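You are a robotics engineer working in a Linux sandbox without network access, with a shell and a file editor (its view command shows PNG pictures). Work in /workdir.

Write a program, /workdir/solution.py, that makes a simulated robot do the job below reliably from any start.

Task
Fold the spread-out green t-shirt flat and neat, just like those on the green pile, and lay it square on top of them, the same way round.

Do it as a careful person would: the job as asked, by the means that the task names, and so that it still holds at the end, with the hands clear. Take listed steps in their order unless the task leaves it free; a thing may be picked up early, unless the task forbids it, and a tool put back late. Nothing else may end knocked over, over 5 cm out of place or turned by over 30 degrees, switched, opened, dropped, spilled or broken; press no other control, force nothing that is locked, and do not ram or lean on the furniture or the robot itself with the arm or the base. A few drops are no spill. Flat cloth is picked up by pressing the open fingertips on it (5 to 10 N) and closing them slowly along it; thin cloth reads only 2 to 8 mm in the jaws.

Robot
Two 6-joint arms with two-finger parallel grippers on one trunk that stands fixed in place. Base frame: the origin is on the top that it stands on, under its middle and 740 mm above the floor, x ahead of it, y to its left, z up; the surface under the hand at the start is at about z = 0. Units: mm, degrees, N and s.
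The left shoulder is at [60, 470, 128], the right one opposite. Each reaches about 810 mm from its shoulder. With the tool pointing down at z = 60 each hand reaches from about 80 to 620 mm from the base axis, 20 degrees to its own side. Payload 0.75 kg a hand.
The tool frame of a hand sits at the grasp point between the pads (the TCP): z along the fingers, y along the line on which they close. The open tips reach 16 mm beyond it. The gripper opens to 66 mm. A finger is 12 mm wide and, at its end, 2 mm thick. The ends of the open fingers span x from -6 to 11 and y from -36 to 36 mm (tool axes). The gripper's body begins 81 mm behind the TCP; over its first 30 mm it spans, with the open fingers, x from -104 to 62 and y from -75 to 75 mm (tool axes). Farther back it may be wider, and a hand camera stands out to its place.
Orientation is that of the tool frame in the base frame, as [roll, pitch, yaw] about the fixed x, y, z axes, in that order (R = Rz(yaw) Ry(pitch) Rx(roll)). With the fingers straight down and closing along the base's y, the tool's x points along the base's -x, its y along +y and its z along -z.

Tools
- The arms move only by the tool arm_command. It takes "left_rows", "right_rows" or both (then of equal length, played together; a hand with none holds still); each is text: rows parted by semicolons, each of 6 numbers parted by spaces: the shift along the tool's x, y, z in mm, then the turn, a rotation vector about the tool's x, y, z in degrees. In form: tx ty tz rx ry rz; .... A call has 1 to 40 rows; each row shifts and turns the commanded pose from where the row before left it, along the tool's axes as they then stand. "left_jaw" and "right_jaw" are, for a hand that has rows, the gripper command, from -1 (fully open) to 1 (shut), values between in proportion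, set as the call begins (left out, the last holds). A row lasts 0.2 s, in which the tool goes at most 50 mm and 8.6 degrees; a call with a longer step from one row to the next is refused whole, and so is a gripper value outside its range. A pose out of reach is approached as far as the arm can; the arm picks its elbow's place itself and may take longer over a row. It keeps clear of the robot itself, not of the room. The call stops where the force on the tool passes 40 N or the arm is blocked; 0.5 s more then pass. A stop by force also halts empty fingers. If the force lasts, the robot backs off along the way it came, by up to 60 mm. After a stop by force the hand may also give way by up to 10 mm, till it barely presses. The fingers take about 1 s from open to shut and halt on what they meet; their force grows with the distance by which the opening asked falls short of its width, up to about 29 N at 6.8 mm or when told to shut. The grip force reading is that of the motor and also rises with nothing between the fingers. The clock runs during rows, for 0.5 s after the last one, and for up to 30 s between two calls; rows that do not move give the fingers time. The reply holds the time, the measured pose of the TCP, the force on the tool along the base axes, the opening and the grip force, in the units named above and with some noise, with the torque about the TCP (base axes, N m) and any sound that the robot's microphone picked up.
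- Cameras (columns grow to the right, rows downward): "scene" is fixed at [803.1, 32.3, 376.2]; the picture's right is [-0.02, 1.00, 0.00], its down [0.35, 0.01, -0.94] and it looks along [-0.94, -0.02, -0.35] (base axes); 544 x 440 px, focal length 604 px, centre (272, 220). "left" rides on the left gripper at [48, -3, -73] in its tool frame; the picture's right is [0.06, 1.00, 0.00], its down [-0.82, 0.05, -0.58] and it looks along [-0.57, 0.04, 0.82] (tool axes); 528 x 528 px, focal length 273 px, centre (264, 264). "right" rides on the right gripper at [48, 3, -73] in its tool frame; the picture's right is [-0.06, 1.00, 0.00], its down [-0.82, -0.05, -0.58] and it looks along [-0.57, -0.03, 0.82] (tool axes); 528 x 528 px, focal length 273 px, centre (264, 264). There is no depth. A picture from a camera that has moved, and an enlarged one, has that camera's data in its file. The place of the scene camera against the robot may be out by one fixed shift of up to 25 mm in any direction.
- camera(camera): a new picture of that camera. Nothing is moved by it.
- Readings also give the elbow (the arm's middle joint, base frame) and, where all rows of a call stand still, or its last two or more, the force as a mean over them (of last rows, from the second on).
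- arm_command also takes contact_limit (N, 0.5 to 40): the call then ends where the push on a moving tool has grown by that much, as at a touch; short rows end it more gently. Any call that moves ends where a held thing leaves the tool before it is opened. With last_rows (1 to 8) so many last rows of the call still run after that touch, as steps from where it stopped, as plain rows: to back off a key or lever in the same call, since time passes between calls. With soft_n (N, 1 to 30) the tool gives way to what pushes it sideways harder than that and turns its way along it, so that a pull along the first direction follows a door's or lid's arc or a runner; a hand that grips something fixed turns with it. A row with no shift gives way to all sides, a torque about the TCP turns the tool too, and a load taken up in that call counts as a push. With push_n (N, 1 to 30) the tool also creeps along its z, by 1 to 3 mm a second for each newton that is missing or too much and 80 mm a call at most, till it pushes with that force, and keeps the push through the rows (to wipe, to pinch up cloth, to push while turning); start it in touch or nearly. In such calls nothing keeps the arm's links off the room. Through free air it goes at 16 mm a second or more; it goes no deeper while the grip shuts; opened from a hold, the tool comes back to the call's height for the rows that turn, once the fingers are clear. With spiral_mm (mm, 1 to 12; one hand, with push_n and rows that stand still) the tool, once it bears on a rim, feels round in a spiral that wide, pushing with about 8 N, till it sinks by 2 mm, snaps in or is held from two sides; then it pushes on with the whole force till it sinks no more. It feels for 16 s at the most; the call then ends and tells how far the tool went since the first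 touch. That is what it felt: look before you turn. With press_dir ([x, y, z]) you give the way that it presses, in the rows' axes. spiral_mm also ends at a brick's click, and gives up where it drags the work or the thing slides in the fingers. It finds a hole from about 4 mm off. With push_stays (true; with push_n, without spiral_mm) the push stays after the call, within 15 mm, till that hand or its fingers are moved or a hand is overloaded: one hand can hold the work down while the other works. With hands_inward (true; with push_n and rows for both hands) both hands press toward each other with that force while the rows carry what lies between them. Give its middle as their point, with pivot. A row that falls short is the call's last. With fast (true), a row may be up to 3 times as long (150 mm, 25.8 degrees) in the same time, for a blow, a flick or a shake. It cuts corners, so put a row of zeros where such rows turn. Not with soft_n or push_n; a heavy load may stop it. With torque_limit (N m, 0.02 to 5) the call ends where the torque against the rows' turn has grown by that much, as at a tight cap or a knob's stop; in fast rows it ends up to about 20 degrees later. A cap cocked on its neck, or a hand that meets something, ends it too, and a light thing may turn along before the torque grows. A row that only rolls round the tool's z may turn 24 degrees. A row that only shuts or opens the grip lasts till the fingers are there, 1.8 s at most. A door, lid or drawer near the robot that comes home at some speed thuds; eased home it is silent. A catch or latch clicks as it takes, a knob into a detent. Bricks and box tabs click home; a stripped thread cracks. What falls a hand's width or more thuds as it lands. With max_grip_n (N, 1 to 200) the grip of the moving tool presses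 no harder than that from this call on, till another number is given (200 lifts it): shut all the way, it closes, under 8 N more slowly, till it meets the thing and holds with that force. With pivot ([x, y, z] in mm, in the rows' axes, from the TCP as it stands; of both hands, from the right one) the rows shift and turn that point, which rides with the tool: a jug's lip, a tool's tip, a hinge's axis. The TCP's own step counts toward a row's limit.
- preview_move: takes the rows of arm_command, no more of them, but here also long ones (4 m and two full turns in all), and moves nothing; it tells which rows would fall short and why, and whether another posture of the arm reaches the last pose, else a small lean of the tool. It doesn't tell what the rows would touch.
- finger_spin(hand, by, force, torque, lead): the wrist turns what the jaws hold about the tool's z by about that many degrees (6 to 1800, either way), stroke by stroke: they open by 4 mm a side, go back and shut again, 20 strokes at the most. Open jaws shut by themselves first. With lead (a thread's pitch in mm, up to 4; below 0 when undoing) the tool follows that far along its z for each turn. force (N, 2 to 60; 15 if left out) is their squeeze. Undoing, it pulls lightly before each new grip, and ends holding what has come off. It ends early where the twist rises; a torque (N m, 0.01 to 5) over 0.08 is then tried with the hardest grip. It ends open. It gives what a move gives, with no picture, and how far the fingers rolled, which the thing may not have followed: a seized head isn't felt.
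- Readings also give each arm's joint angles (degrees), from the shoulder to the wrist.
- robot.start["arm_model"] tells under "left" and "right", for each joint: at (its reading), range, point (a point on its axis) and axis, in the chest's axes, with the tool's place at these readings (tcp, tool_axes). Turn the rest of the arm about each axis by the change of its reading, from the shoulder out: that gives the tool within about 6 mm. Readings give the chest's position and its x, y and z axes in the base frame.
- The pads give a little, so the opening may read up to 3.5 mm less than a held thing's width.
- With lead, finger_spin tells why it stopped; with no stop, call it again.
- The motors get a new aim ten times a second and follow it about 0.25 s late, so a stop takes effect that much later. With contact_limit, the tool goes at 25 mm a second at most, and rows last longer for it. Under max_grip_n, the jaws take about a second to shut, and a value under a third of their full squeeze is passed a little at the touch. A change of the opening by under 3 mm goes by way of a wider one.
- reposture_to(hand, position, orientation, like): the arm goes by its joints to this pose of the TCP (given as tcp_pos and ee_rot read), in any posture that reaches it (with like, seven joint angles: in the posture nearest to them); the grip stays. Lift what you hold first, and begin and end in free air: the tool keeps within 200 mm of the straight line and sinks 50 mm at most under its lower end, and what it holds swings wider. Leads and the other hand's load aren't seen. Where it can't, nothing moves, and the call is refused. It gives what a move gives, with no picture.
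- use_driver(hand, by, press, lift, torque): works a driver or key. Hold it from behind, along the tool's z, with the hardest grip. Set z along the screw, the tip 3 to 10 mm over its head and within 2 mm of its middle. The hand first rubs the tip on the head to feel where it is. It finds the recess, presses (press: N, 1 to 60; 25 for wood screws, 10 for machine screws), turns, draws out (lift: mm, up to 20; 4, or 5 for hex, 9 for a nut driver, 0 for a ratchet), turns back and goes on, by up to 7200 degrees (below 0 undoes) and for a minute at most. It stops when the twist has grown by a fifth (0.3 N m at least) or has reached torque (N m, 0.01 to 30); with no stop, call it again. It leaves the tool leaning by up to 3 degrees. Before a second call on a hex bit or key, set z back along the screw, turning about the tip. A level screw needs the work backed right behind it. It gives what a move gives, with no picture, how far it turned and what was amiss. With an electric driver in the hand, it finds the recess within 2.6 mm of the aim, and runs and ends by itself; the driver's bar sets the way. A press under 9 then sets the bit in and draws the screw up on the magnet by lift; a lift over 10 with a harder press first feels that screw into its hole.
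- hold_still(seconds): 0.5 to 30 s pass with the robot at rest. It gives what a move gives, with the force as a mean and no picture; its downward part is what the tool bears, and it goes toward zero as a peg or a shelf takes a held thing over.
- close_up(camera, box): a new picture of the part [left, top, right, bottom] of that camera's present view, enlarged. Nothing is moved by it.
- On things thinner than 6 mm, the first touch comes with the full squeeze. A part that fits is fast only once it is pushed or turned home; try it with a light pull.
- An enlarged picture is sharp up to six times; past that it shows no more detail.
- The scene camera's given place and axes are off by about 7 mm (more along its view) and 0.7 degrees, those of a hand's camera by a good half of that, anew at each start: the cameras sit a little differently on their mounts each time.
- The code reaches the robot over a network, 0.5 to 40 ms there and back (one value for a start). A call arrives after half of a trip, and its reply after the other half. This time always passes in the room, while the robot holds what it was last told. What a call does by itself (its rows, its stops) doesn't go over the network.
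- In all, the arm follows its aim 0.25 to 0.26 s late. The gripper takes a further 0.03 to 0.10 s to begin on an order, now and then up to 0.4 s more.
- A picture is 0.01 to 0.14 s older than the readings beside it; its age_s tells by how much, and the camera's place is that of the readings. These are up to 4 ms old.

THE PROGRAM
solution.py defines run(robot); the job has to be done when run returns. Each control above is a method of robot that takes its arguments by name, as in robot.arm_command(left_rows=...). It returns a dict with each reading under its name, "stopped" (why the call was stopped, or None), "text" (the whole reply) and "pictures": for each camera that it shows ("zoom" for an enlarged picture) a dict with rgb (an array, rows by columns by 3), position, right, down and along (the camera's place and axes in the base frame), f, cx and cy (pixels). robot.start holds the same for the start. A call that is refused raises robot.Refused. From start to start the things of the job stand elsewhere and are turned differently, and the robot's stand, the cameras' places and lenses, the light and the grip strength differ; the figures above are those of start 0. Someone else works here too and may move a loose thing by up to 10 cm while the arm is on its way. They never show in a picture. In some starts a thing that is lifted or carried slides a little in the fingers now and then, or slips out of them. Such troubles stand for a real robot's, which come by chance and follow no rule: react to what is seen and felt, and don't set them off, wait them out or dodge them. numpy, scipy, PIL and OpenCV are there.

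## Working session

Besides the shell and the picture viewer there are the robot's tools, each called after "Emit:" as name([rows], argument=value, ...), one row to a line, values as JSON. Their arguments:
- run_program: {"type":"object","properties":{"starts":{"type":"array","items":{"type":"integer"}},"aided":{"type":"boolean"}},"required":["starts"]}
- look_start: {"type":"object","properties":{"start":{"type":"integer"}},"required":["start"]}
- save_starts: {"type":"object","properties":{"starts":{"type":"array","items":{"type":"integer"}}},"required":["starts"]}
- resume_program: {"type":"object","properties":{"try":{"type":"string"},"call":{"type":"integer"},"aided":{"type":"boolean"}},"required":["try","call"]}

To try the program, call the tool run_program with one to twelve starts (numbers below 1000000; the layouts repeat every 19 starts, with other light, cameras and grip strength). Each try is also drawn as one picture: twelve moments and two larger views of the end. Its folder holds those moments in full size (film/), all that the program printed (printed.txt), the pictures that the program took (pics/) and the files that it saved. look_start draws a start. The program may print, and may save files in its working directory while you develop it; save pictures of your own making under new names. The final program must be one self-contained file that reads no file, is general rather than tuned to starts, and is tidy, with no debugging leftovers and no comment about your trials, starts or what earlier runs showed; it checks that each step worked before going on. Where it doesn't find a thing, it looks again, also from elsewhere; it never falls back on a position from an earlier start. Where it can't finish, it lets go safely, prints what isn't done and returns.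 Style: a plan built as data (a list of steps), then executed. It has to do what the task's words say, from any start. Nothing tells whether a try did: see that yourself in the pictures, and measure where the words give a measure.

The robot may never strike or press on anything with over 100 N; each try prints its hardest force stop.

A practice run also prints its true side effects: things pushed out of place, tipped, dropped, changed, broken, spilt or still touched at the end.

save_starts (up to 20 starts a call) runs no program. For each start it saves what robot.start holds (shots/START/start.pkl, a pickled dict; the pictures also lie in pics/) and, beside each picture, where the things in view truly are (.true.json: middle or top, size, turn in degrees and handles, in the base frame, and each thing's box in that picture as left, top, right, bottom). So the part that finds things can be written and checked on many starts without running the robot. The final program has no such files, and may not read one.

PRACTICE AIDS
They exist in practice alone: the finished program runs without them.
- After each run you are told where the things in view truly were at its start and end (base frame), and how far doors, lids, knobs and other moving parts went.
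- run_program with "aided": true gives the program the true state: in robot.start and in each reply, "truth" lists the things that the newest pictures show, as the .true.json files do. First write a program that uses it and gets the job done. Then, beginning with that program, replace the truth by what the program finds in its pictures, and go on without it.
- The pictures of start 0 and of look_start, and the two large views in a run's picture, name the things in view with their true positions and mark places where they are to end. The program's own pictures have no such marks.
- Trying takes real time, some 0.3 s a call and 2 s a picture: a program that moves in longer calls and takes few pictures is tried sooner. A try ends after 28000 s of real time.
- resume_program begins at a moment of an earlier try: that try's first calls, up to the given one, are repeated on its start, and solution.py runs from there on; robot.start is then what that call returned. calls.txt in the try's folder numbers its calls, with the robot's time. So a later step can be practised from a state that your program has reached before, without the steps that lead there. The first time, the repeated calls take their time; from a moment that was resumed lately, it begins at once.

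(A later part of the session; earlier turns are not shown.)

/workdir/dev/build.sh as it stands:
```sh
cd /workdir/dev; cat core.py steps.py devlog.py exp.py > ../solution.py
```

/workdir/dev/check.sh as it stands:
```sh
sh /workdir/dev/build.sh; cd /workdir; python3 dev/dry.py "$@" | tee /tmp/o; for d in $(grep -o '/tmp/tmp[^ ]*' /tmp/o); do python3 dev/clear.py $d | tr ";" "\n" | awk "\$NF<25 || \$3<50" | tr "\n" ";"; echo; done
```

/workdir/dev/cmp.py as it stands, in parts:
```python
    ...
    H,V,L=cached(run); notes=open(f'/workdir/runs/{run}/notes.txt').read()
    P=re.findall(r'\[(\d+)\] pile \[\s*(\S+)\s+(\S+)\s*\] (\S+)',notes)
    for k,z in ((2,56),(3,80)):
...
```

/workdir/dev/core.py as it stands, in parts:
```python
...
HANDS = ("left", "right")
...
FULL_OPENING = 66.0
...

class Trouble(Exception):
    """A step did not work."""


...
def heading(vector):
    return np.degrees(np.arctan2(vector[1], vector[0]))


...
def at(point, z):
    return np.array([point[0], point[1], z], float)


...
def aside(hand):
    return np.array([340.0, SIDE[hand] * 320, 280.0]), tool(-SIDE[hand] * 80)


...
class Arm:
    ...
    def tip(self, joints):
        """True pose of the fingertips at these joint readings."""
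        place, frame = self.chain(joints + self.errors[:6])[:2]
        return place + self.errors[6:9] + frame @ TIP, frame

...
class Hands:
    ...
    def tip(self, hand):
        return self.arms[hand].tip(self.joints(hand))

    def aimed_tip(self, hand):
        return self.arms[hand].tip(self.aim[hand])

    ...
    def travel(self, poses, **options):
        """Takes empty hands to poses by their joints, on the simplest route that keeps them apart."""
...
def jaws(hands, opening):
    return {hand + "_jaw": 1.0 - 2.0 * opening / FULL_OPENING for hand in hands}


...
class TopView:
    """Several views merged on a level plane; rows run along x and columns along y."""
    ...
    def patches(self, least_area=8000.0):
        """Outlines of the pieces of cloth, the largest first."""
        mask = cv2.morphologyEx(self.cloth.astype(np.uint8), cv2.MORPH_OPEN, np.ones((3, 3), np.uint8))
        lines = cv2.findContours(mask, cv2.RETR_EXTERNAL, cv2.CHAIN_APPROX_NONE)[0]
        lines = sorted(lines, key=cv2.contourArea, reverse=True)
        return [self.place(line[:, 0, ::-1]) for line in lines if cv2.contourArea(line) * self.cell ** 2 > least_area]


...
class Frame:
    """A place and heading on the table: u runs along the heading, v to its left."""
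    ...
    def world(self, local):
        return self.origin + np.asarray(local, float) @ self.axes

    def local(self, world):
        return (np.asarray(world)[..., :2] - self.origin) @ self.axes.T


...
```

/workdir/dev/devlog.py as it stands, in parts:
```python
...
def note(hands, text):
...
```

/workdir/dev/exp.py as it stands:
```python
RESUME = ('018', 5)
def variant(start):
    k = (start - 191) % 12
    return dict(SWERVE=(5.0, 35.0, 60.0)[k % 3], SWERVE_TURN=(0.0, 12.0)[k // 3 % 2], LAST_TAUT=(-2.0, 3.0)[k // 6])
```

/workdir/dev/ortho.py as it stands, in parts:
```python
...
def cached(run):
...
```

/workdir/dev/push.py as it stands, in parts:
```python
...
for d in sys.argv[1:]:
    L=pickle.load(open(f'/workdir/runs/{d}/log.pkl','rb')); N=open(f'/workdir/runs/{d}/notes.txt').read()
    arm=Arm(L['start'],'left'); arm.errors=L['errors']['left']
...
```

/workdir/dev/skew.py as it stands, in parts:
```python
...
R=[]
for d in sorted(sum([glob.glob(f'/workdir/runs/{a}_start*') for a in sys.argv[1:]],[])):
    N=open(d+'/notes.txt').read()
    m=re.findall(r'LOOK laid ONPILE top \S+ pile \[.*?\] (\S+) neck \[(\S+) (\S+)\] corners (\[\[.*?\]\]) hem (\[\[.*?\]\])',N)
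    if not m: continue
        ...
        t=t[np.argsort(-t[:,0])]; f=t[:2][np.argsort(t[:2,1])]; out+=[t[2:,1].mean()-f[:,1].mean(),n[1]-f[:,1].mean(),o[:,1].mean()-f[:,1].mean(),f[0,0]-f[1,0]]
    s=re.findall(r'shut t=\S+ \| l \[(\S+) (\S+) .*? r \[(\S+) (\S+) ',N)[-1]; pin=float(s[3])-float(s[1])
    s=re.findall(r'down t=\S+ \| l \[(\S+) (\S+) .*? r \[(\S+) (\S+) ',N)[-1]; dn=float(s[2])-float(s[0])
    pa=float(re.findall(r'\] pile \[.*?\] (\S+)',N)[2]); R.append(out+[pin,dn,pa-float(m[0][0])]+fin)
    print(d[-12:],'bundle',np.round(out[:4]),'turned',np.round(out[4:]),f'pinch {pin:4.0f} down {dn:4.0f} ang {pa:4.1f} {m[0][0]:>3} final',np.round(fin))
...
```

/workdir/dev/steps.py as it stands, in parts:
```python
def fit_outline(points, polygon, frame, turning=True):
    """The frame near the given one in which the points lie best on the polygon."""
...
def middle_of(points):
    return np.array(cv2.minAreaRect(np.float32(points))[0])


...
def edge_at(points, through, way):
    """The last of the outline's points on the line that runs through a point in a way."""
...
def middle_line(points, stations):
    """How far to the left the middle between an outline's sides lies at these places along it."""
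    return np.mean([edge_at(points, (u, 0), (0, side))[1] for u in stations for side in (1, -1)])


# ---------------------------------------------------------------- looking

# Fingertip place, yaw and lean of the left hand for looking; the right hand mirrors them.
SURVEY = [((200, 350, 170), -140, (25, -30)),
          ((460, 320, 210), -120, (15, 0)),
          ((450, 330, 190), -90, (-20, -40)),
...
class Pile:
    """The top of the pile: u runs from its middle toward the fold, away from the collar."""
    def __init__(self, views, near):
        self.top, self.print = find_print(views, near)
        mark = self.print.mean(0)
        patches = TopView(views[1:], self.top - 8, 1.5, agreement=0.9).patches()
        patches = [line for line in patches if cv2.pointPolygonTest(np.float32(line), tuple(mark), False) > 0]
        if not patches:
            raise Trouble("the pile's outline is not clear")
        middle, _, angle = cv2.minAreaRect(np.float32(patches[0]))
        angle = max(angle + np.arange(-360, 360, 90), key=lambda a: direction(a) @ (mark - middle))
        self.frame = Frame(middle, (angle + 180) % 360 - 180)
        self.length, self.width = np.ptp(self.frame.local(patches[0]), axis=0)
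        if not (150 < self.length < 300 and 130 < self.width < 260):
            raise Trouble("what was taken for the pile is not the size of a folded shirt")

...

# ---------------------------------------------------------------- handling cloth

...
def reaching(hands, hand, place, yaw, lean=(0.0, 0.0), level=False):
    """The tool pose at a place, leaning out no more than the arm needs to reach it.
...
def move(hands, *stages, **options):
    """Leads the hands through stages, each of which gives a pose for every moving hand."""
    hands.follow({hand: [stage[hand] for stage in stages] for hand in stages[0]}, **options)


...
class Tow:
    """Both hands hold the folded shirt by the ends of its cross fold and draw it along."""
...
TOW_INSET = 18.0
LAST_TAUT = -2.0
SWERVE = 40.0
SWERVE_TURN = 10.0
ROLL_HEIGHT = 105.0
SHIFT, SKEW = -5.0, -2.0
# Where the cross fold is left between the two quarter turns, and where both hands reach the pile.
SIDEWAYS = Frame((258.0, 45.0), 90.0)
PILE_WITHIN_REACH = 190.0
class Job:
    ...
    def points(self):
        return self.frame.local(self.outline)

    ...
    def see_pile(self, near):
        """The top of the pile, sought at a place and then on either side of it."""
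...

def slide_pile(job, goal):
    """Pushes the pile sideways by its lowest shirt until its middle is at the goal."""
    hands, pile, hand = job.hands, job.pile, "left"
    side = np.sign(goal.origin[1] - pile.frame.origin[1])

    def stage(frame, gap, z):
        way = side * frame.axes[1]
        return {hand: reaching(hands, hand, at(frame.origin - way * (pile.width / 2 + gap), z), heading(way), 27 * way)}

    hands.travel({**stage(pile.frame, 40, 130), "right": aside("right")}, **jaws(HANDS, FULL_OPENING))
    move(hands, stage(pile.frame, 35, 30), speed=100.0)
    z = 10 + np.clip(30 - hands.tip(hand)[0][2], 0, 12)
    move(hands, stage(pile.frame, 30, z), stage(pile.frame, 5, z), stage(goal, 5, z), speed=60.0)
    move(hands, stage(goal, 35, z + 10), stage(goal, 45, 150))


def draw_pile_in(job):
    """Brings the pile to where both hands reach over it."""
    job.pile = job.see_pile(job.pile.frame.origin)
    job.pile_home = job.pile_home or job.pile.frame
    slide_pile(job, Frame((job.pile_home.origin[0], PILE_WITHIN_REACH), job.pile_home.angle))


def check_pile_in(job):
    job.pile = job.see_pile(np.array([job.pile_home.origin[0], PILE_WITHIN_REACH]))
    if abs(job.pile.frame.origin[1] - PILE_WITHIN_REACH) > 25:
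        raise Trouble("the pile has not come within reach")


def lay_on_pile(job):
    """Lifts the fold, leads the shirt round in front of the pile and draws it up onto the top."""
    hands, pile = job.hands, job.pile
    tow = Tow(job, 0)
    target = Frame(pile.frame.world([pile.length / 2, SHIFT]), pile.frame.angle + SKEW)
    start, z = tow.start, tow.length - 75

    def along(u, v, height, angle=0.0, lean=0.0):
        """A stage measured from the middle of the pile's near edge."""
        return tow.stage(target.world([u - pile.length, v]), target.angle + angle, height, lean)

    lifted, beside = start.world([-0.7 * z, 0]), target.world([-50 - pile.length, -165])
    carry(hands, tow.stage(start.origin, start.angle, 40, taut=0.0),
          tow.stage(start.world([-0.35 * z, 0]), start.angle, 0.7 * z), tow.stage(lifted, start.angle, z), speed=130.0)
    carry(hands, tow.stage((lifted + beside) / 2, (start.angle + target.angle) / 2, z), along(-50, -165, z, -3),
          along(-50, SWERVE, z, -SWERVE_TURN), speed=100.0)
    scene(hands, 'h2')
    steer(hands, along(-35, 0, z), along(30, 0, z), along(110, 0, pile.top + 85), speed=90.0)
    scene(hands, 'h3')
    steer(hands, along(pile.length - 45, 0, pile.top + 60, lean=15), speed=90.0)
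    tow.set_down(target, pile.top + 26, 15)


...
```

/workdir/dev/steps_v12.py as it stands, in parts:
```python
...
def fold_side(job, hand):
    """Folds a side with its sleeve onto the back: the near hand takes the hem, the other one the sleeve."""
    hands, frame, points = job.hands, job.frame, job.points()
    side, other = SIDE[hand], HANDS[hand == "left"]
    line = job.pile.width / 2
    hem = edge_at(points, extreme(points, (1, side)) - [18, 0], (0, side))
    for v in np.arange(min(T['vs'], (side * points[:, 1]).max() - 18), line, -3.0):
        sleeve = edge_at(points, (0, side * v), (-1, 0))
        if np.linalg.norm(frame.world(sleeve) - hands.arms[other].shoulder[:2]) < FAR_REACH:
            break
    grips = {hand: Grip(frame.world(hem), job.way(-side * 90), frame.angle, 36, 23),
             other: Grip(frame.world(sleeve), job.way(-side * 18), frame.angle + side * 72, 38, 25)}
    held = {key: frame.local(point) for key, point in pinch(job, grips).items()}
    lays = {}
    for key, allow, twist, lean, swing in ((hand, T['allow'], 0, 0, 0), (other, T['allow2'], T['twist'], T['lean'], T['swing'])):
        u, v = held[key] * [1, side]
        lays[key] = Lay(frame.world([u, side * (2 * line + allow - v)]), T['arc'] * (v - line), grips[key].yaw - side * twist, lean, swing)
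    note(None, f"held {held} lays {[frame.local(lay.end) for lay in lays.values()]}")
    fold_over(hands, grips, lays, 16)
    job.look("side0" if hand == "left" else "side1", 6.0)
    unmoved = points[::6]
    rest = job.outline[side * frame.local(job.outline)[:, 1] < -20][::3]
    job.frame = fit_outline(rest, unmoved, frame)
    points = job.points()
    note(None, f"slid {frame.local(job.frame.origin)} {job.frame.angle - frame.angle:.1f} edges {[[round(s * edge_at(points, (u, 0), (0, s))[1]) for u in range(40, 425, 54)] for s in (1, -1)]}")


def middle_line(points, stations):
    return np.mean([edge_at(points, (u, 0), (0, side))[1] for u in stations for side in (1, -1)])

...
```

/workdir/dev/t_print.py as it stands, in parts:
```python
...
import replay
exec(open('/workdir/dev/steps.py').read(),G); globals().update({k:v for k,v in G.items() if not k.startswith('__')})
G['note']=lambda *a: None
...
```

```bash
cd /workdir; cat dev/ortho.py; cat dev/replay.py; python3 dev/skew.py 035 036
```

```text
"""ortho.py OUT COLS run:call:z[:x0,x1,y0,y1] ... : one view (the first at or after that call) laid on a plane."""
import sys; sys.path.insert(0,'/workdir/dev')
from replay import *
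import os
def cached(run):
    H,V,L=load(run); f=f'/workdir/runs/{run}/cal.pkl'
    if 'errors' in L:
        for h,e in L['errors'].items(): H.arms[h].errors=e
        return H,V,L
    if not os.path.exists(f):
        calibrate(H.arms,V[:12]); pickle.dump({h:H.arms[h].errors for h in HANDS},open(f,'wb'))
    for h,e in pickle.load(open(f,'rb')).items(): H.arms[h].errors=e
    return H,V,L
def ortho(v,z,box,cell):
    x0,x1,y0,y1=box; X,Y=np.meshgrid(np.arange(x1,x0,-cell),np.arange(y1,y0,-cell),indexing='ij')
    return v.sample(v.rgb,np.dstack([X,Y,np.full(X.shape,float(z))]))
def sheet(ims,cols,out):
    h=max(i.shape[0] for i in ims); w=max(i.shape[1] for i in ims)
    W=np.zeros((h*((len(ims)+cols-1)//cols),w*cols,3),np.uint8)
    for k,i in enumerate(ims): W[k//cols*h:k//cols*h+i.shape[0],k%cols*w:k%cols*w+i.shape[1]]=i
    cv2.imwrite(out,W[...,::-1])
def label(im,t):
    im=np.ascontiguousarray(im); cv2.putText(im,t,(3,12),0,0.4,(255,255,0),1); return im
def merged(vs,z,box,cell):
    x0,x1,y0,y1=box; X,Y=np.meshgrid(np.arange(x1,x0,-cell),np.arange(y1,y0,-cell),indexing='ij'); P=np.dstack([X,Y,np.full(X.shape,float(z))])
    best=np.zeros(X.shape); out=np.zeros(X.shape+(3,),np.uint8); ref=None
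    for v in vs:
        o=P-v.camera()[0]; w=o[...,2]**2/(o*o).sum(-1)*(1.001-(v.sample(v.hidden,P,1)>0))*(1.25 if v.arm.hand=='left' and y1<150 else 1)
        im=np.clip(v.sample(v.rgb,P)*(np.array([55,125,75])/np.median(v.rgb[v.cloth],0)),0,255); out[w>best]=im[w>best]; best=np.maximum(w,best)
    return out
"""Loads a logged run and gives Hands/Views from it."""
import pickle,numpy as np,cv2
G={}
exec(open('/workdir/dev/core.py').read(),G)
globals().update({k:v for k,v in G.items() if not k.startswith('__')})
np.set_printoptions(linewidth=200, suppress=True, precision=1)
def load(run):
    L=pickle.load(open(f'/workdir/runs/{run}/log.pkl','rb'))
    class R: start=L['start']
    r=R(); H=Hands(r); views=[]
    for i,(name,kw,rep,aim) in enumerate(L['log']):
        if name=='camera':
            if kw['camera']=='scene': continue
            r.camera=lambda camera,rep=rep: rep
            v=View(H,kw['camera']); v.n=i+1; views.append(v)
        elif 'left_joint angles' in rep: H.reading=rep
    return H,views,L
035_start191 bundle [  3.   8.   3. -12.] turned [-12.  -3.  -8.   5.] pinch    5 down    2 ang  1.8   1 final [-15. -15. -10.  14.]
035_start192 bundle [ 4. 16.  4. -1.] turned [-2. 12.  2. -7.] pinch   -8 down    2 ang  3.1   2 final [ 3.  4.  5. -7.]
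035_start193 bundle [-22. -16.  -0.  14.] turned [-7.  5. 11. -3.] pinch    3 down    6 ang  2.6   1 final [-20. -12.  -0.   7.]
035_start194 bundle [ 1. -6.  1.  7.] turned [-3. -2.  0.  6.] pinch    6 down    3 ang  2.6  -1 final [-14. -20.  -4.  21.]
035_start195 bundle [ 2.  4.  5. -9.] turned [-14. -12. -12.   1.] pinch   14 down    5 ang  3.5   3 final [-10.  -7.  -8.   1.]
035_start196 bundle [10. -4. -6. -3.] turned [-18. -18. -19.   3.] pinch   19 down    4 ang  2.6   1 final [-11.  -1. -12.   6.]
035_start197 bundle [12.  2.  0. -2.] turned [-15.  -6. -16.   8.] pinch   16 down    6 ang  2.7   2 final [ -6. -12.   4.  -1.]
035_start198 bundle [ 2. -0.  8. -6.] turned [-6. -8. -0. -3.] pinch    4 down   -1 ang  0.9   1 final [-8. -7.  2. -6.]
035_start199 bundle [-32. -23. -16.  23.] turned [-16. -12.  -5.   9.] pinch   14 down    9 ang  3.3   2 final [-14. -14.  -2.   7.]
035_start200 bundle [ -2.  20.   7. -15.] turned [-20.   4.  -8.   7.] pinch   -1 down    1 ang  0.8   0 final [-11.  -2.   0.   5.]
035_start201 bundle [-15.  -2.   1.  -2.] turned [-18.   0.  -8.  -3.] pinch    2 down   12 ang  4.8   4 final [-26. -20. -13.   8.]
035_start202 bundle [-8. -2. -2.  1.] turned [ 0. 10.  4. -9.] pinch   -2 down   -1 ang  1.2   0 final [-6. -0. -4. 10.]
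036_start203 bundle [-16. -12.  -8.   2.] turned [-18. -12. -13.   3.] pinch    7 down    2 ang  3.5   2 final [-6. -2. -1. -4.]
036_start205 bundle [ 0. -6.  8. -5.] turned [ 4.  4. 11. -7.] pinch    2 down   -4 ang  1.8   1 final [ 6. -3. 14.  1.]
036_start206 bundle [-6. 22. 11. -4.] turned [-14.  11.   4.   4.] pinch   16 down    4 ang  3.6   2 final [18. 22. 22. -6.]
036_start207 bundle [-1.  6.  2. -1.] turned [-18. -16. -17.   3.] pinch   15 down    6 ang  3.5   3 final [-15. -16.  -2.  -1.]
036_start208 bundle [-2. -2. -3. -7.] turned [-16. -12. -17.   7.] pinch   17 down    3 ang  2.7   4 final [ 2.  8.  8. -4.]
036_start209 bundle [-12.  -6.   0.  14.] turned [-16. -10.  -6.   8.] pinch   11 down   -2 ang  1.8   2 final [-6.  2.  4.  5.]
036_start210 bundle [-0. -4. -4.  1.] turned [-8. -2. -2. -5.] pinch   -1 down   -5 ang  0.9   0 final [-6. -6. -6.  4.]
036_start211 bundle [1. 9. 6. 4.] turned [ 2.  7.  6. -6.] pinch   -3 down   -6 ang  0.9   2 final [ 18.  14.  20. -10.]
036_start212 bundle [-14.  -4.  -1.   7.] turned [-4.  0.  2. -1.] pinch    4 down   -9 ang  0.0   0 final [  5.   9.  18. -11.]
036_start213 bundle [-12. -10.  -9.  12.] turned [  6.   1.   8. -10.] pinch    1 down   -4 ang  0.9   2 final [ 0. -8.  6. -6.]
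036_start214 bundle [-4.  4.  3. -4.] turned [0. 8. 6. 0.] pinch   10 down   -3 ang  2.5   2 final [ 14.  19.  20. -19.]
mean [-4.7 -0.4  0.4  0.6 -9.3 -2.2 -3.4  0.4  6.5  1.4  0.7 -4.7 -2.8  2.8  0.6]
std  [10.  10.6  6.1  8.8  8.2  8.8  9.2  5.8  7.4  5.1  1.  11.2 11.4 10.1  8.8]
[[ 0.19  0.38  0.31 -0.08  0.49  0.46  0.42 -0.23 -0.05 -0.61 -0.36  1.    0.89  0.9  -0.73]
 [ 0.1   0.44  0.3  -0.16  0.23  0.42  0.27 -0.11  0.03 -0.5  -0.34  0.89  1.    0.79 -0.71]
 [-0.02  0.27  0.33  0.08  0.47  0.49  0.52 -0.15 -0.04 -0.54 -0.36  0.9   0.79  1.   -0.74]]
```

```bash
cd /workdir; cat > dev/skew2.py <<'EOF'
import sys; sys.path.insert(0,'/workdir/dev')
from ortho import *
import re,glob
src=open('/workdir/dev/steps.py').read(); exec(src[:src.index('# ---------------------------------------------------------------- looking')].replace('Trouble','Exception'),globals())
np.set_printoptions(precision=2)
R=[]
for d in sorted(sum([glob.glob(f'/workdir/runs/{a}_start*') for a in sys.argv[1:]],[])):
    N=open(d+'/notes.txt').read()
    m=re.findall(r'LOOK laid ONPILE top \S+ pile \[.*?\] (\S+) neck \[(\S+) (\S+)\] corners (\[\[.*?\]\]) hem (\[\[.*?\]\])',N)
    if not m: continue
    c=np.array(eval(m[0][3].replace(' ',','))); c=c[np.argsort(-c[:,0])]; fold=c[:2][np.argsort(c[:2,1])]; rear=c[2:][np.argsort(c[2:,1])]; hem=np.array(eval(m[0][4].replace(' ',',')))
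    fin=[rear[:,1].mean()-fold[:,1].mean(),float(m[0][2])-fold[:,1].mean(),hem[:,1].mean()-fold[:,1].mean(),fold[0,0]-fold[1,0], fold[:,1].mean()]
    H,V,L=cached(os.path.basename(d)); n=int(re.findall(r'\[(\d+)\] LOOK turned',N)[-1]); vs=[v for v in V if v.n<=n][-4:]
    P=TopView(vs,14.0,1.5).patches(); o=min(P,key=lambda p:np.linalg.norm(middle_of(p)-[258,-60])); p=Frame((258,45),90).local(o); u=p[:,0].max()
    front=middle_line(p,u-np.array([30,45,60,75])); rr=middle_line(p,u-np.array([135,150,165,180]))
    tilt=edge_at(p,(0,front-73),(1,0))[0]-edge_at(p,(0,front+73),(1,0))[0]
    neck=p[p[:,0]<p[:,0].min()+45]; 
    pa=float(re.findall(r'\] pile \[.*?\] (\S+)',N)[2]); s=re.findall(r'down t=\S+ \| l \[(\S+) (\S+) .*? r \[(\S+) (\S+) ',N)[-1]; dn=float(s[2])-float(s[0])
    s=re.findall(r'shut t=\S+ \| l \[(\S+) (\S+) .*? r \[(\S+) (\S+) ',N)[-1]; pin=float(s[3])-float(s[1])
    sk=-2 if '036' in d else 0
    line=np.degrees(dn/150)-float(m[0][0])
    R.append([rr-front,tilt,pin,line,sk]+fin); print(d[-12:],np.round(R[-1],1))
R=np.array(R); print('mean',R.mean(0).round(1)); print('std ',R.std(0).round(1)); print(np.corrcoef(R.T)[5:8])
for cols in ([0],[0,3],[0,2,3],[0,1,3],[0,2,4],[0,1,2,3,4]):
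    A=np.c_[R[:,cols],np.ones(len(R))]; y=R[:,5:8].mean(1); b=np.linalg.lstsq(A,y,rcond=None)[0]; print(cols,b,(y-A@b).std(),y.std())
EOF
python3 dev/skew2.py 035 036
```

```text
035_start191 [ -3.6  -1.5   5.2  -0.4   0.  -15.  -15.  -10.5  14.   10. ]
035_start192 [-3.4 -9.  -8.5 -1.   0.   3.   4.5  5.  -7.   6.5]
035_start193 [ -2.6  -1.5   2.7   1.2   0.  -19.5 -12.5  -0.5   7.    7.5]
035_start194 [ -3.4   4.5   5.7   2.3   0.  -13.5 -19.5  -3.5  21.   12.5]
035_start195 [ -7.9   0.   13.8  -1.2   0.  -10.   -7.   -8.    1.   10. ]
035_start196 [-10.1   4.5  18.9   0.7   0.  -11.   -1.  -11.5   6.   10. ]
035_start197 [-10.7   6.   16.4   0.5   0.   -6.5 -11.5   4.5  -1.    7.5]
035_start198 [-3.9 -3.   4.1 -1.3  0.  -7.5 -7.   1.5 -6.   0. ]
035_start199 [ -6.    4.5  14.2   1.5   0.  -13.5 -14.   -2.    7.   10. ]
035_start200 [ -8.8  -3.   -1.1   0.3   0.  -11.   -1.5   0.5   5.    2.5]
035_start201 [ -6.4  -3.    1.8   0.7   0.  -26.5 -20.  -13.    8.   11. ]
035_start202 [ 1.1 -4.5 -2.2 -0.5  0.  -6.5 -0.5 -3.5 10.   7.5]
036_start203 [-8.6  0.   7.4 -1.2 -2.  -5.5 -2.  -1.  -4.   3. ]
036_start205 [ 3.7 -4.5  1.5 -2.6 -2.   5.5 -3.  14.   1.  -1. ]
036_start206 [-4.5  0.  16.  -0.3 -2.  18.  22.  22.  -6.  -1. ]
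036_start207 [-12.8   7.5  14.7  -0.7  -2.  -15.  -16.   -1.5  -1.    2. ]
036_start208 [-9.2  7.5 17.2 -2.7 -2.   2.   8.   7.5 -4.  -2. ]
036_start209 [-9.2  0.  11.  -2.6 -2.  -6.   2.5  4.   5.  -0.5]
036_start210 [-3.  -6.  -1.  -1.9 -2.  -6.  -6.  -5.5  4.   1. ]
036_start211 [ -1.9  -6.   -2.6  -4.4  -2.   18.   14.   20.5 -10.   -5. ]
036_start212 [  0.2   0.    4.2  -3.4  -2.    5.    9.   18.5 -11.   -3. ]
036_start213 [ 1.7 -4.5  1.  -3.7 -2.   0.  -7.5  6.5 -6.  -9.5]
036_start214 [  1.5  -1.5  10.1  -3.   -2.   13.5  19.   20.  -19.    4. ]
mean [-4.7 -0.6  6.5 -1.  -1.  -4.7 -2.8  2.8  0.6  3.6]
std  [ 4.4  4.4  7.4  1.7  1.  11.2 11.4 10.1  8.8  5.7]
[[ 0.43 -0.26 -0.05 -0.68 -0.63  1.    0.89  0.9  -0.73 -0.64]
 [ 0.26 -0.23  0.03 -0.59 -0.54  0.89  1.    0.79 -0.71 -0.52]
 [ 0.43 -0.15 -0.04 -0.61 -0.64  0.9   0.79  1.   -0.74 -0.68]]
[0] [0.91 2.7 ] 9.564160579104877 10.376705326959712
[0, 3] [ 0.36 -3.56 -3.57] 7.653549453931881 10.376705326959712
[0, 2, 3] [ 0.78  0.41 -3.52 -4.28] 7.2369559359179965 10.376705326959712
[0, 1, 3] [ 0.58  0.37 -3.69 -2.47] 7.5510134246310265 10.376705326959712
[0, 2, 4] [ 0.87  0.21 -5.72 -4.3 ] 7.411020788858693 10.376705326959712
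[0, 1, 2, 3, 4] [ 0.64 -0.86  0.68 -1.65 -3.36 -8.45] 6.836833420713109 10.376705326959712
```

```bash
cd /workdir; cat > dev/t_pile.py <<'EOF'
import sys; sys.path.insert(0,'/workdir/dev')
from ortho import *
import re,glob
src=open('/workdir/dev/steps.py').read(); exec(src[:src.index('# ---------------------------------------------------------------- handling')],globals())
np.set_printoptions(precision=2)
R=[]; ims=[]
for d in sorted(sum([glob.glob(f'/workdir/runs/{a}_start*') for a in sys.argv[1:]],[])):
    N=open(d+'/notes.txt').read(); m=re.findall(r'\[(\d+)\] pile \[\s*(\S+)\s+(\S+)\s*\]',N)
    if len(m)<3: continue
    H,V,L=cached(os.path.basename(d)); n=int(m[2][0]); vs=[v for v in V if v.n<=n][-3:]
    P=Pile(vs,np.array([float(m[2][1]),float(m[2][2])]))
    tr=max([t for t in L['log'][n-1][2]['truth'] if 'size' in t],key=lambda t:t['centre'][2]); T=Frame(tr['centre'][:2],tr['yaw']-90)
    o=min(TopView(vs[1:],P.top-8,1.5,agreement=0.9).patches(),key=lambda p:np.linalg.norm(middle_of(p)-P.frame.origin))
    rect=np.array([[1,1],[1,-1],[-1,-1],[-1,1]])*np.array([P.length,P.width])/2
    F=fit_outline(o,rect-2*np.sign(rect),P.frame)
    p=P.frame.local(o); a=np.degrees((middle_line(p,(50,65,80))-middle_line(p,(-50,-65,-80)))/130)
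    pr=P.frame.local(P.print); pr=pr-pr.mean(0); w,v=np.linalg.eigh(pr.T@pr); pa=(heading(v[:,1]))%180-90
    R.append([P.frame.angle-T.angle,F.angle-T.angle,P.frame.angle+a-T.angle,P.frame.angle+pa-T.angle,*T.local(P.frame.origin),*T.local(F.origin),*T.local(P.print.mean(0)),P.length,P.width]); print(d[-12:],np.round(R[-1],1))
R=np.array(R); print('mean',R.mean(0).round(2)); print('std ',R.std(0).round(2))
EOF
python3 dev/t_pile.py 035 036
```

```text
035_start191 [ -0.2   0.3   0.7  89.3  -0.3   0.8   1.1   1.   27.2  -0.6 217.8 183.5]
035_start192 [  2.1   2.4   2.   91.3   8.2  -0.5   8.   -0.5  35.9  -2.7 223.9 185.3]
035_start193 [  0.8   0.9   1.2 -88.8   4.1   0.3   5.7   1.   32.8  -1.  220.6 183.7]
035_start194 [  1.6   1.6   1.1  89.9   8.4  -1.7   9.2  -1.6  35.9  -3.  222.9 185.2]
035_start195 [  0.5   0.6   0.5  88.8   8.6  -5.1   9.2  -5.5  36.5  -7.5 220.8 181.6]
035_start196 [  1.6   1.2   1.1  90.9   4.3  -5.7   6.1  -5.6  34.1  -7.  221.8 183.6]
035_start197 [  0.7   1.2   1.2  89.6   6.2  -1.9   8.2  -1.6  35.4  -4.3 219.9 182.5]
035_start198 [ -0.1   0.7   0.7  88.7  10.2  -2.9  11.6  -1.7  38.8  -4.7 220.1 182.6]
035_start199 [  0.3   0.7   0.7  89.7   4.8   2.6   5.9   3.2  32.7   1.3 221.8 182.4]
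035_start200 [  0.9   2.1   1.4  87.5  -2.   -2.8  -3.8  -2.1  19.8  -0.9 234.7 185.9]
035_start201 [  1.8   1.8   1.6  88.5  -0.9   2.5  -0.7   2.6  26.9   1.  225.9 186.2]
035_start202 [  1.2   1.4   1.3  91.1   4.8   4.6   6.    5.1  33.7   3.3 222.  182.8]
036_start203 [  0.5   0.7   0.5 -89.2   5.2  -2.6   5.8  -2.4  32.9  -3.8 220.8 182.5]
036_start205 [  0.8   1.3   1.4  87.9   5.5  -0.8   6.7   0.3  34.5  -0.6 220.4 182.5]
036_start206 [  0.6   0.9   1.1  87.9   5.2  -0.9   6.6  -0.3  33.7  -3.2 218.5 182.3]
036_start207 [  0.5   0.7   0.9  89.2   7.2  -1.1   8.4  -0.9  36.1  -3.  220.5 182.2]
036_start208 [ -0.3   0.4   0.7 -90.    8.4  -2.5  10.   -1.3  36.9  -2.1 219.2 183.6]
036_start209 [  0.8   1.3   1.4  90.5   8.5  -2.1  10.3  -1.3  37.3  -3.4 218.4 182.3]
036_start210 [  0.9   0.7   1.1  88.1  -1.1   0.4   0.4  -0.2  27.3  -0.8 218.4 183. ]
036_start211 [ -0.1   0.5   0.8 -89.    9.4  -1.4  10.2  -0.3  37.3  -2.4 227.4 184.1]
036_start212 [  0.    0.4   0.7  87.5   4.5   0.    6.    0.7  32.7  -0.3 219.  183. ]
036_start213 [ -0.1   0.3   0.8  88.7  10.6  -3.   11.9  -1.8  38.6  -2.3 219.9 184.3]
036_start214 [  0.5   0.5   0.5  87.6   8.3  -7.    9.2  -6.6  34.8  -8.5 228.3 184.4]
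mean [  0.65   0.98   1.03  58.08   5.57  -1.34   6.6   -0.86  33.56  -2.46 221.87 183.46]
std  [ 0.65  0.57  0.39 67.6   3.59  2.6   3.92  2.63  4.37  2.75  3.87  1.25]
```

```bash
cd /workdir; cp dev/steps.py dev/steps_v13.py; cp dev/core.py dev/core_v3.py; python3 - <<'EOF'
s=open('dev/steps.py').read()
def rep(a,b,n=1):
    global s
    assert s.count(a)==n,(a,s.count(a))
    s=s.replace(a,b)
rep('''    return np.mean([edge_at(points, (u, 0), (0, side))[1] for u in stations for side in (1, -1)])
''','''    return np.mean([edge_at(points, (u, 0), (0, side))[1] for u in stations for side in (1, -1)])


def slant_of(points, u):
    """The heading of the middle between an outline's sides, over the stretch about u."""
    stations = np.array([40, 52, 64, 76])
    return heading([2 * stations.mean(), middle_line(points, u + stations) - middle_line(points, u - stations)])
''')
rep('''        self.frame = Frame(middle, (angle + 180) % 360 - 180)
''','''        angle += slant_of(Frame(middle, angle).local(patches[0]), 0.0)
        self.frame = Frame(middle, (angle + 180) % 360 - 180)
''')
a=s.index('def slide_pile'); b=s.index('def lay_on_pile')
s=s[:a]+'''def slide_pile(job, goal):
    """Pushes the pile sideways by its lowest shirt, stretch by stretch, until its middle is at the goal."""
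    hands, pile, hand = job.hands, job.pile, "left"
    start = pile.frame
    shift, twist = goal.origin - start.origin, goal.angle - start.angle

    def stage(gap, height):
        """A stage beside the pile, raised by as much as the arm now sags."""
        way = np.sign(shift[1]) * pile.frame.axes[1]
        z = height + np.clip(hands.aimed_tip(hand)[0][2] - hands.tip(hand)[0][2], 0, 14)
        place = at(pile.frame.origin - way * (pile.width / 2 + gap), z)
        return {hand: reaching(hands, hand, place, heading(way), 27 * way)}

    hands.travel({**stage(40, 125), "right": aside("right")}, **jaws(HANDS, FULL_OPENING))
    move(hands, stage(35, 28), speed=100.0)
    move(hands, stage(30, PUSH_Z), stage(15, PUSH_Z), speed=60.0)
    for share in np.linspace(0, 1, int(np.linalg.norm(shift) / 60) + 2)[1:]:
        pile.frame = Frame(start.origin + share * shift, start.angle + share * twist)
        move(hands, stage(5, PUSH_Z), speed=60.0)
    move(hands, stage(35, PUSH_Z + 10), stage(45, 145))


def is_within_reach(pile):
    return pile.frame.origin[1] < PILE_WITHIN_REACH + 25


def draw_pile_in(job):
    """Brings the pile to where both hands reach over it."""
    job.pile = job.see_pile(job.pile.frame.origin)
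    job.pile_home = job.pile_home or job.pile.frame
    if not is_within_reach(job.pile):
        slide_pile(job, Frame((job.pile_home.origin[0], PILE_WITHIN_REACH), job.pile_home.angle))


def check_pile_in(job):
    job.pile = job.see_pile(job.pile.frame.origin)
    if not is_within_reach(job.pile):
        raise Trouble("the pile has not come within reach")


'''+s[b:]
rep('''    tow = Tow(job, 0)
    target = Frame(pile.frame.world([pile.length / 2, SHIFT]), pile.frame.angle + SKEW)
''','''    points = job.points()
    slant = np.clip(slant_of(points, points[:, 0].max() - pile.length / 2), -10, 10)
    note(None, f"slant {slant:.1f}")
    tow = Tow(job, 0)
    target = Frame(pile.frame.world([pile.length / 2 + AHEAD, SHIFT]), pile.frame.angle + SKEW - SLANT_GAIN * slant)
''')
rep('''LAST_TAUT = -2.0
SWERVE = 40.0
SWERVE_TURN = 10.0
ROLL_HEIGHT = 105.0
SHIFT, SKEW = -5.0, -2.0
''','''LAST_TAUT = 0.0
SWERVE = 25.0
SWERVE_TURN = 5.0
ROLL_HEIGHT = 105.0
AHEAD, SHIFT, SKEW, SLANT_GAIN = 4.0, -4.0, -1.0, 0.4
PUSH_Z = 11.0
''')
open('dev/steps.py','w').write(s)
open('dev/exp.py','w').write("RESUME = ('018', 5)\ndef variant(start):\n    return dict(SWERVE=25.0)\n")
EOF
cat dev/dry.py; sh dev/check.sh 203 204
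```

```text
"""dry.py STARTS : ideal arms and drawn pictures; the cloth jumps to its next ideal state after each step."""
import sys,os,pickle,json,numpy as np,tempfile,inspect,cv2
src=open('/workdir/solution.py').read()
def dry(start):
    d=tempfile.mkdtemp(suffix=f'_start{start}'); os.chdir(d); G={}; exec(src,G)
    S=pickle.load(open(f'/workdir/shots/{start%19}/start.pkl','rb'))
    th=json.load(open(f'/workdir/shots/{start%19}/pics/000_scene.true.json'))['things']
    sh=[t for t in th if 'own_corners' in t][0]; pile=max([t for t in th if 'size' in t],key=lambda t:t['centre'][2])
    Fr=G['Frame']; c=np.array(sh['own_corners'])[:,:2]; o=(c[0]+c[1])/2
    f0=Fr(o,G['heading'](np.array(sh['neck'][:2])-o)); tee=G['whole'](G['TEE']*448); pc=np.array(pile['centre'][:2])
    def shape(k,job):
        if k==0: return f0.world(tee)
        p=tee*[-1,1]+[448,0]
        if k>=2: p[:,1]=np.minimum(p[:,1],95)
        if k>=3: p[:,1]=np.maximum(p[:,1],-95)
        if k==4: p[:,0]=np.maximum(490-p[:,0],262); p=p[::-1]
        if k==5:
            p[:,0]=np.minimum(p[:,0],224)
            return Fr((258,45-224),90).world(p)
        return Fr((68,min(0,pc[1]-95-70-166)),0).world(p) if k<5 else None
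    st=dict(k=0); lg=G['let_go']
    def let_go(*a,**k): lg(*a,**k); st['k']+=1
    G['let_go']=let_go; sp=G['slide_pile']; st['pc']=pc
    def slide_pile(job,goal): st['pc']=goal.origin; sp(job,goal)
    G['slide_pile']=slide_pile
    Rot=G['Rotation']; mount={}
    for h in G['HANDS']:
        P=S['pictures'][h]; R=Rot.from_euler('xyz',S[h+'_ee_rot'],degrees=True).as_matrix()
        mount[h]=(R.T@(P['position']-np.array(S[h+'_tcp_pos'])),R.T@np.c_[P['right'],P['down'],P['along']],P)
    class R:
        Refused=RuntimeError; start=S; last=S
        def __getattr__(s,name):
            def call(**kw):
                H=G['SPY'].hands
                if name=='close_up': return dict(pictures=dict(zoom=S['pictures']['left']))
                if name=='camera':
                    if kw['camera']=='scene': return S
                    h=kw['camera']; p,Rm=H.arms[h].chain(H.joints(h))[:2]; pos=p+Rm@mount[h][0]; ax=Rm@mount[h][1]; P=dict(mount[h][2])
                    u,v=np.meshgrid(np.arange(528)+.5,np.arange(528)+.5); rays=np.dstack([(u-P['cx'])/P['f'],(v-P['cy'])/P['f'],np.ones_like(u)])@ax.T
                    def plane(z): return pos[:2]+rays[...,:2]*((z-pos[2])/np.minimum(rays[...,2:],-1e-3))
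                    im=np.full((528,528,3),(150,140,110),np.uint8); poly=shape(st['k'],None)
                    if poly is not None:
                        m=cv2.fillPoly(np.zeros((2400,2400),np.uint8),[np.int32((poly+600)*16*1.5)],1,shift=4); q=np.float32(np.clip((plane(3)+600)*1.5,-5,3000))
                        im[cv2.remap(m,q[...,0],q[...,1],cv2.INTER_NEAREST)>0]=(40,110,60)
                    top=62 if st['k']<6 else 90
                    for z in np.linspace(0,top,8):
                        q=plane(z)-st['pc']; im[(abs(q[...,0])<114)&(abs(q[...,1])<94)]=(40,110,60)
                    im[(np.hypot(q[...,0]-15,q[...,1])<25)|((abs(q[...,0]-60)<6)&(abs(q[...,1])<50))]=(200,200,190)
                    P.update(rgb=im,position=pos,right=ax[:,0],down=ax[:,1],along=ax[:,2]); return dict(pictures={h:P})
                r=dict(s.last); r['stopped']=None
                for h in ('left','right'):
                    if h+'_rows' in kw:
                        rows=np.array([[float(v) for v in x.split()] for x in kw[h+'_rows'].split(';')])
                        assert np.linalg.norm(rows[:,:3],axis=1).max()<50 and np.linalg.norm(rows[:,3:],axis=1).max()<8.6,rows
                    p,Rm=H.arms[h].chain(H.aim[h])[:2]; r[h+'_tcp_pos']=list(p); r[h+'_ee_rot']=Rot.from_matrix(Rm).as_euler('xyz',degrees=True)
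                    r[h+'_joint angles']=np.insert(H.aim[h],2,0); r[h+'_contact_force']=[0,0,10]; r[h+'_width']=2.0
                r['t']=round(r['t']+0.5+0.2*len(rows),1); r['text']=''; s.last=r; return r
            return call
    G['run'](R()); N=open('notes.txt').read().strip().split('\n'); print(start,d,N[-1][:110],flush=True)
for a in sys.argv[1:]: dry(int(a))
The shirt lies folded on the pile.
203 /tmp/tmp3rj1pgkl_start203 [196] STEP 9
The shirt lies folded on the pile.
204 /tmp/tmp1z72uhbv_start204 [200] STEP 9
 58: pole 47 arms 89; 79: pole 48 arms 88; 89: pole 61 arms -4; 162: pole 48 arms 66;
 58: pole 47 arms 89; 79: pole 47 arms 88; 89: pole 62 arms -3; 164: pole 48 arms 66; 165: pole 39 arms 55;
```

```bash
cd /workdir; sed -i 's/stations = np.array(\[40, 52, 64, 76\])/stations = np.array([36, 48, 60, 72])/' dev/steps.py; sh dev/build.sh
```

```text
(no output)
```

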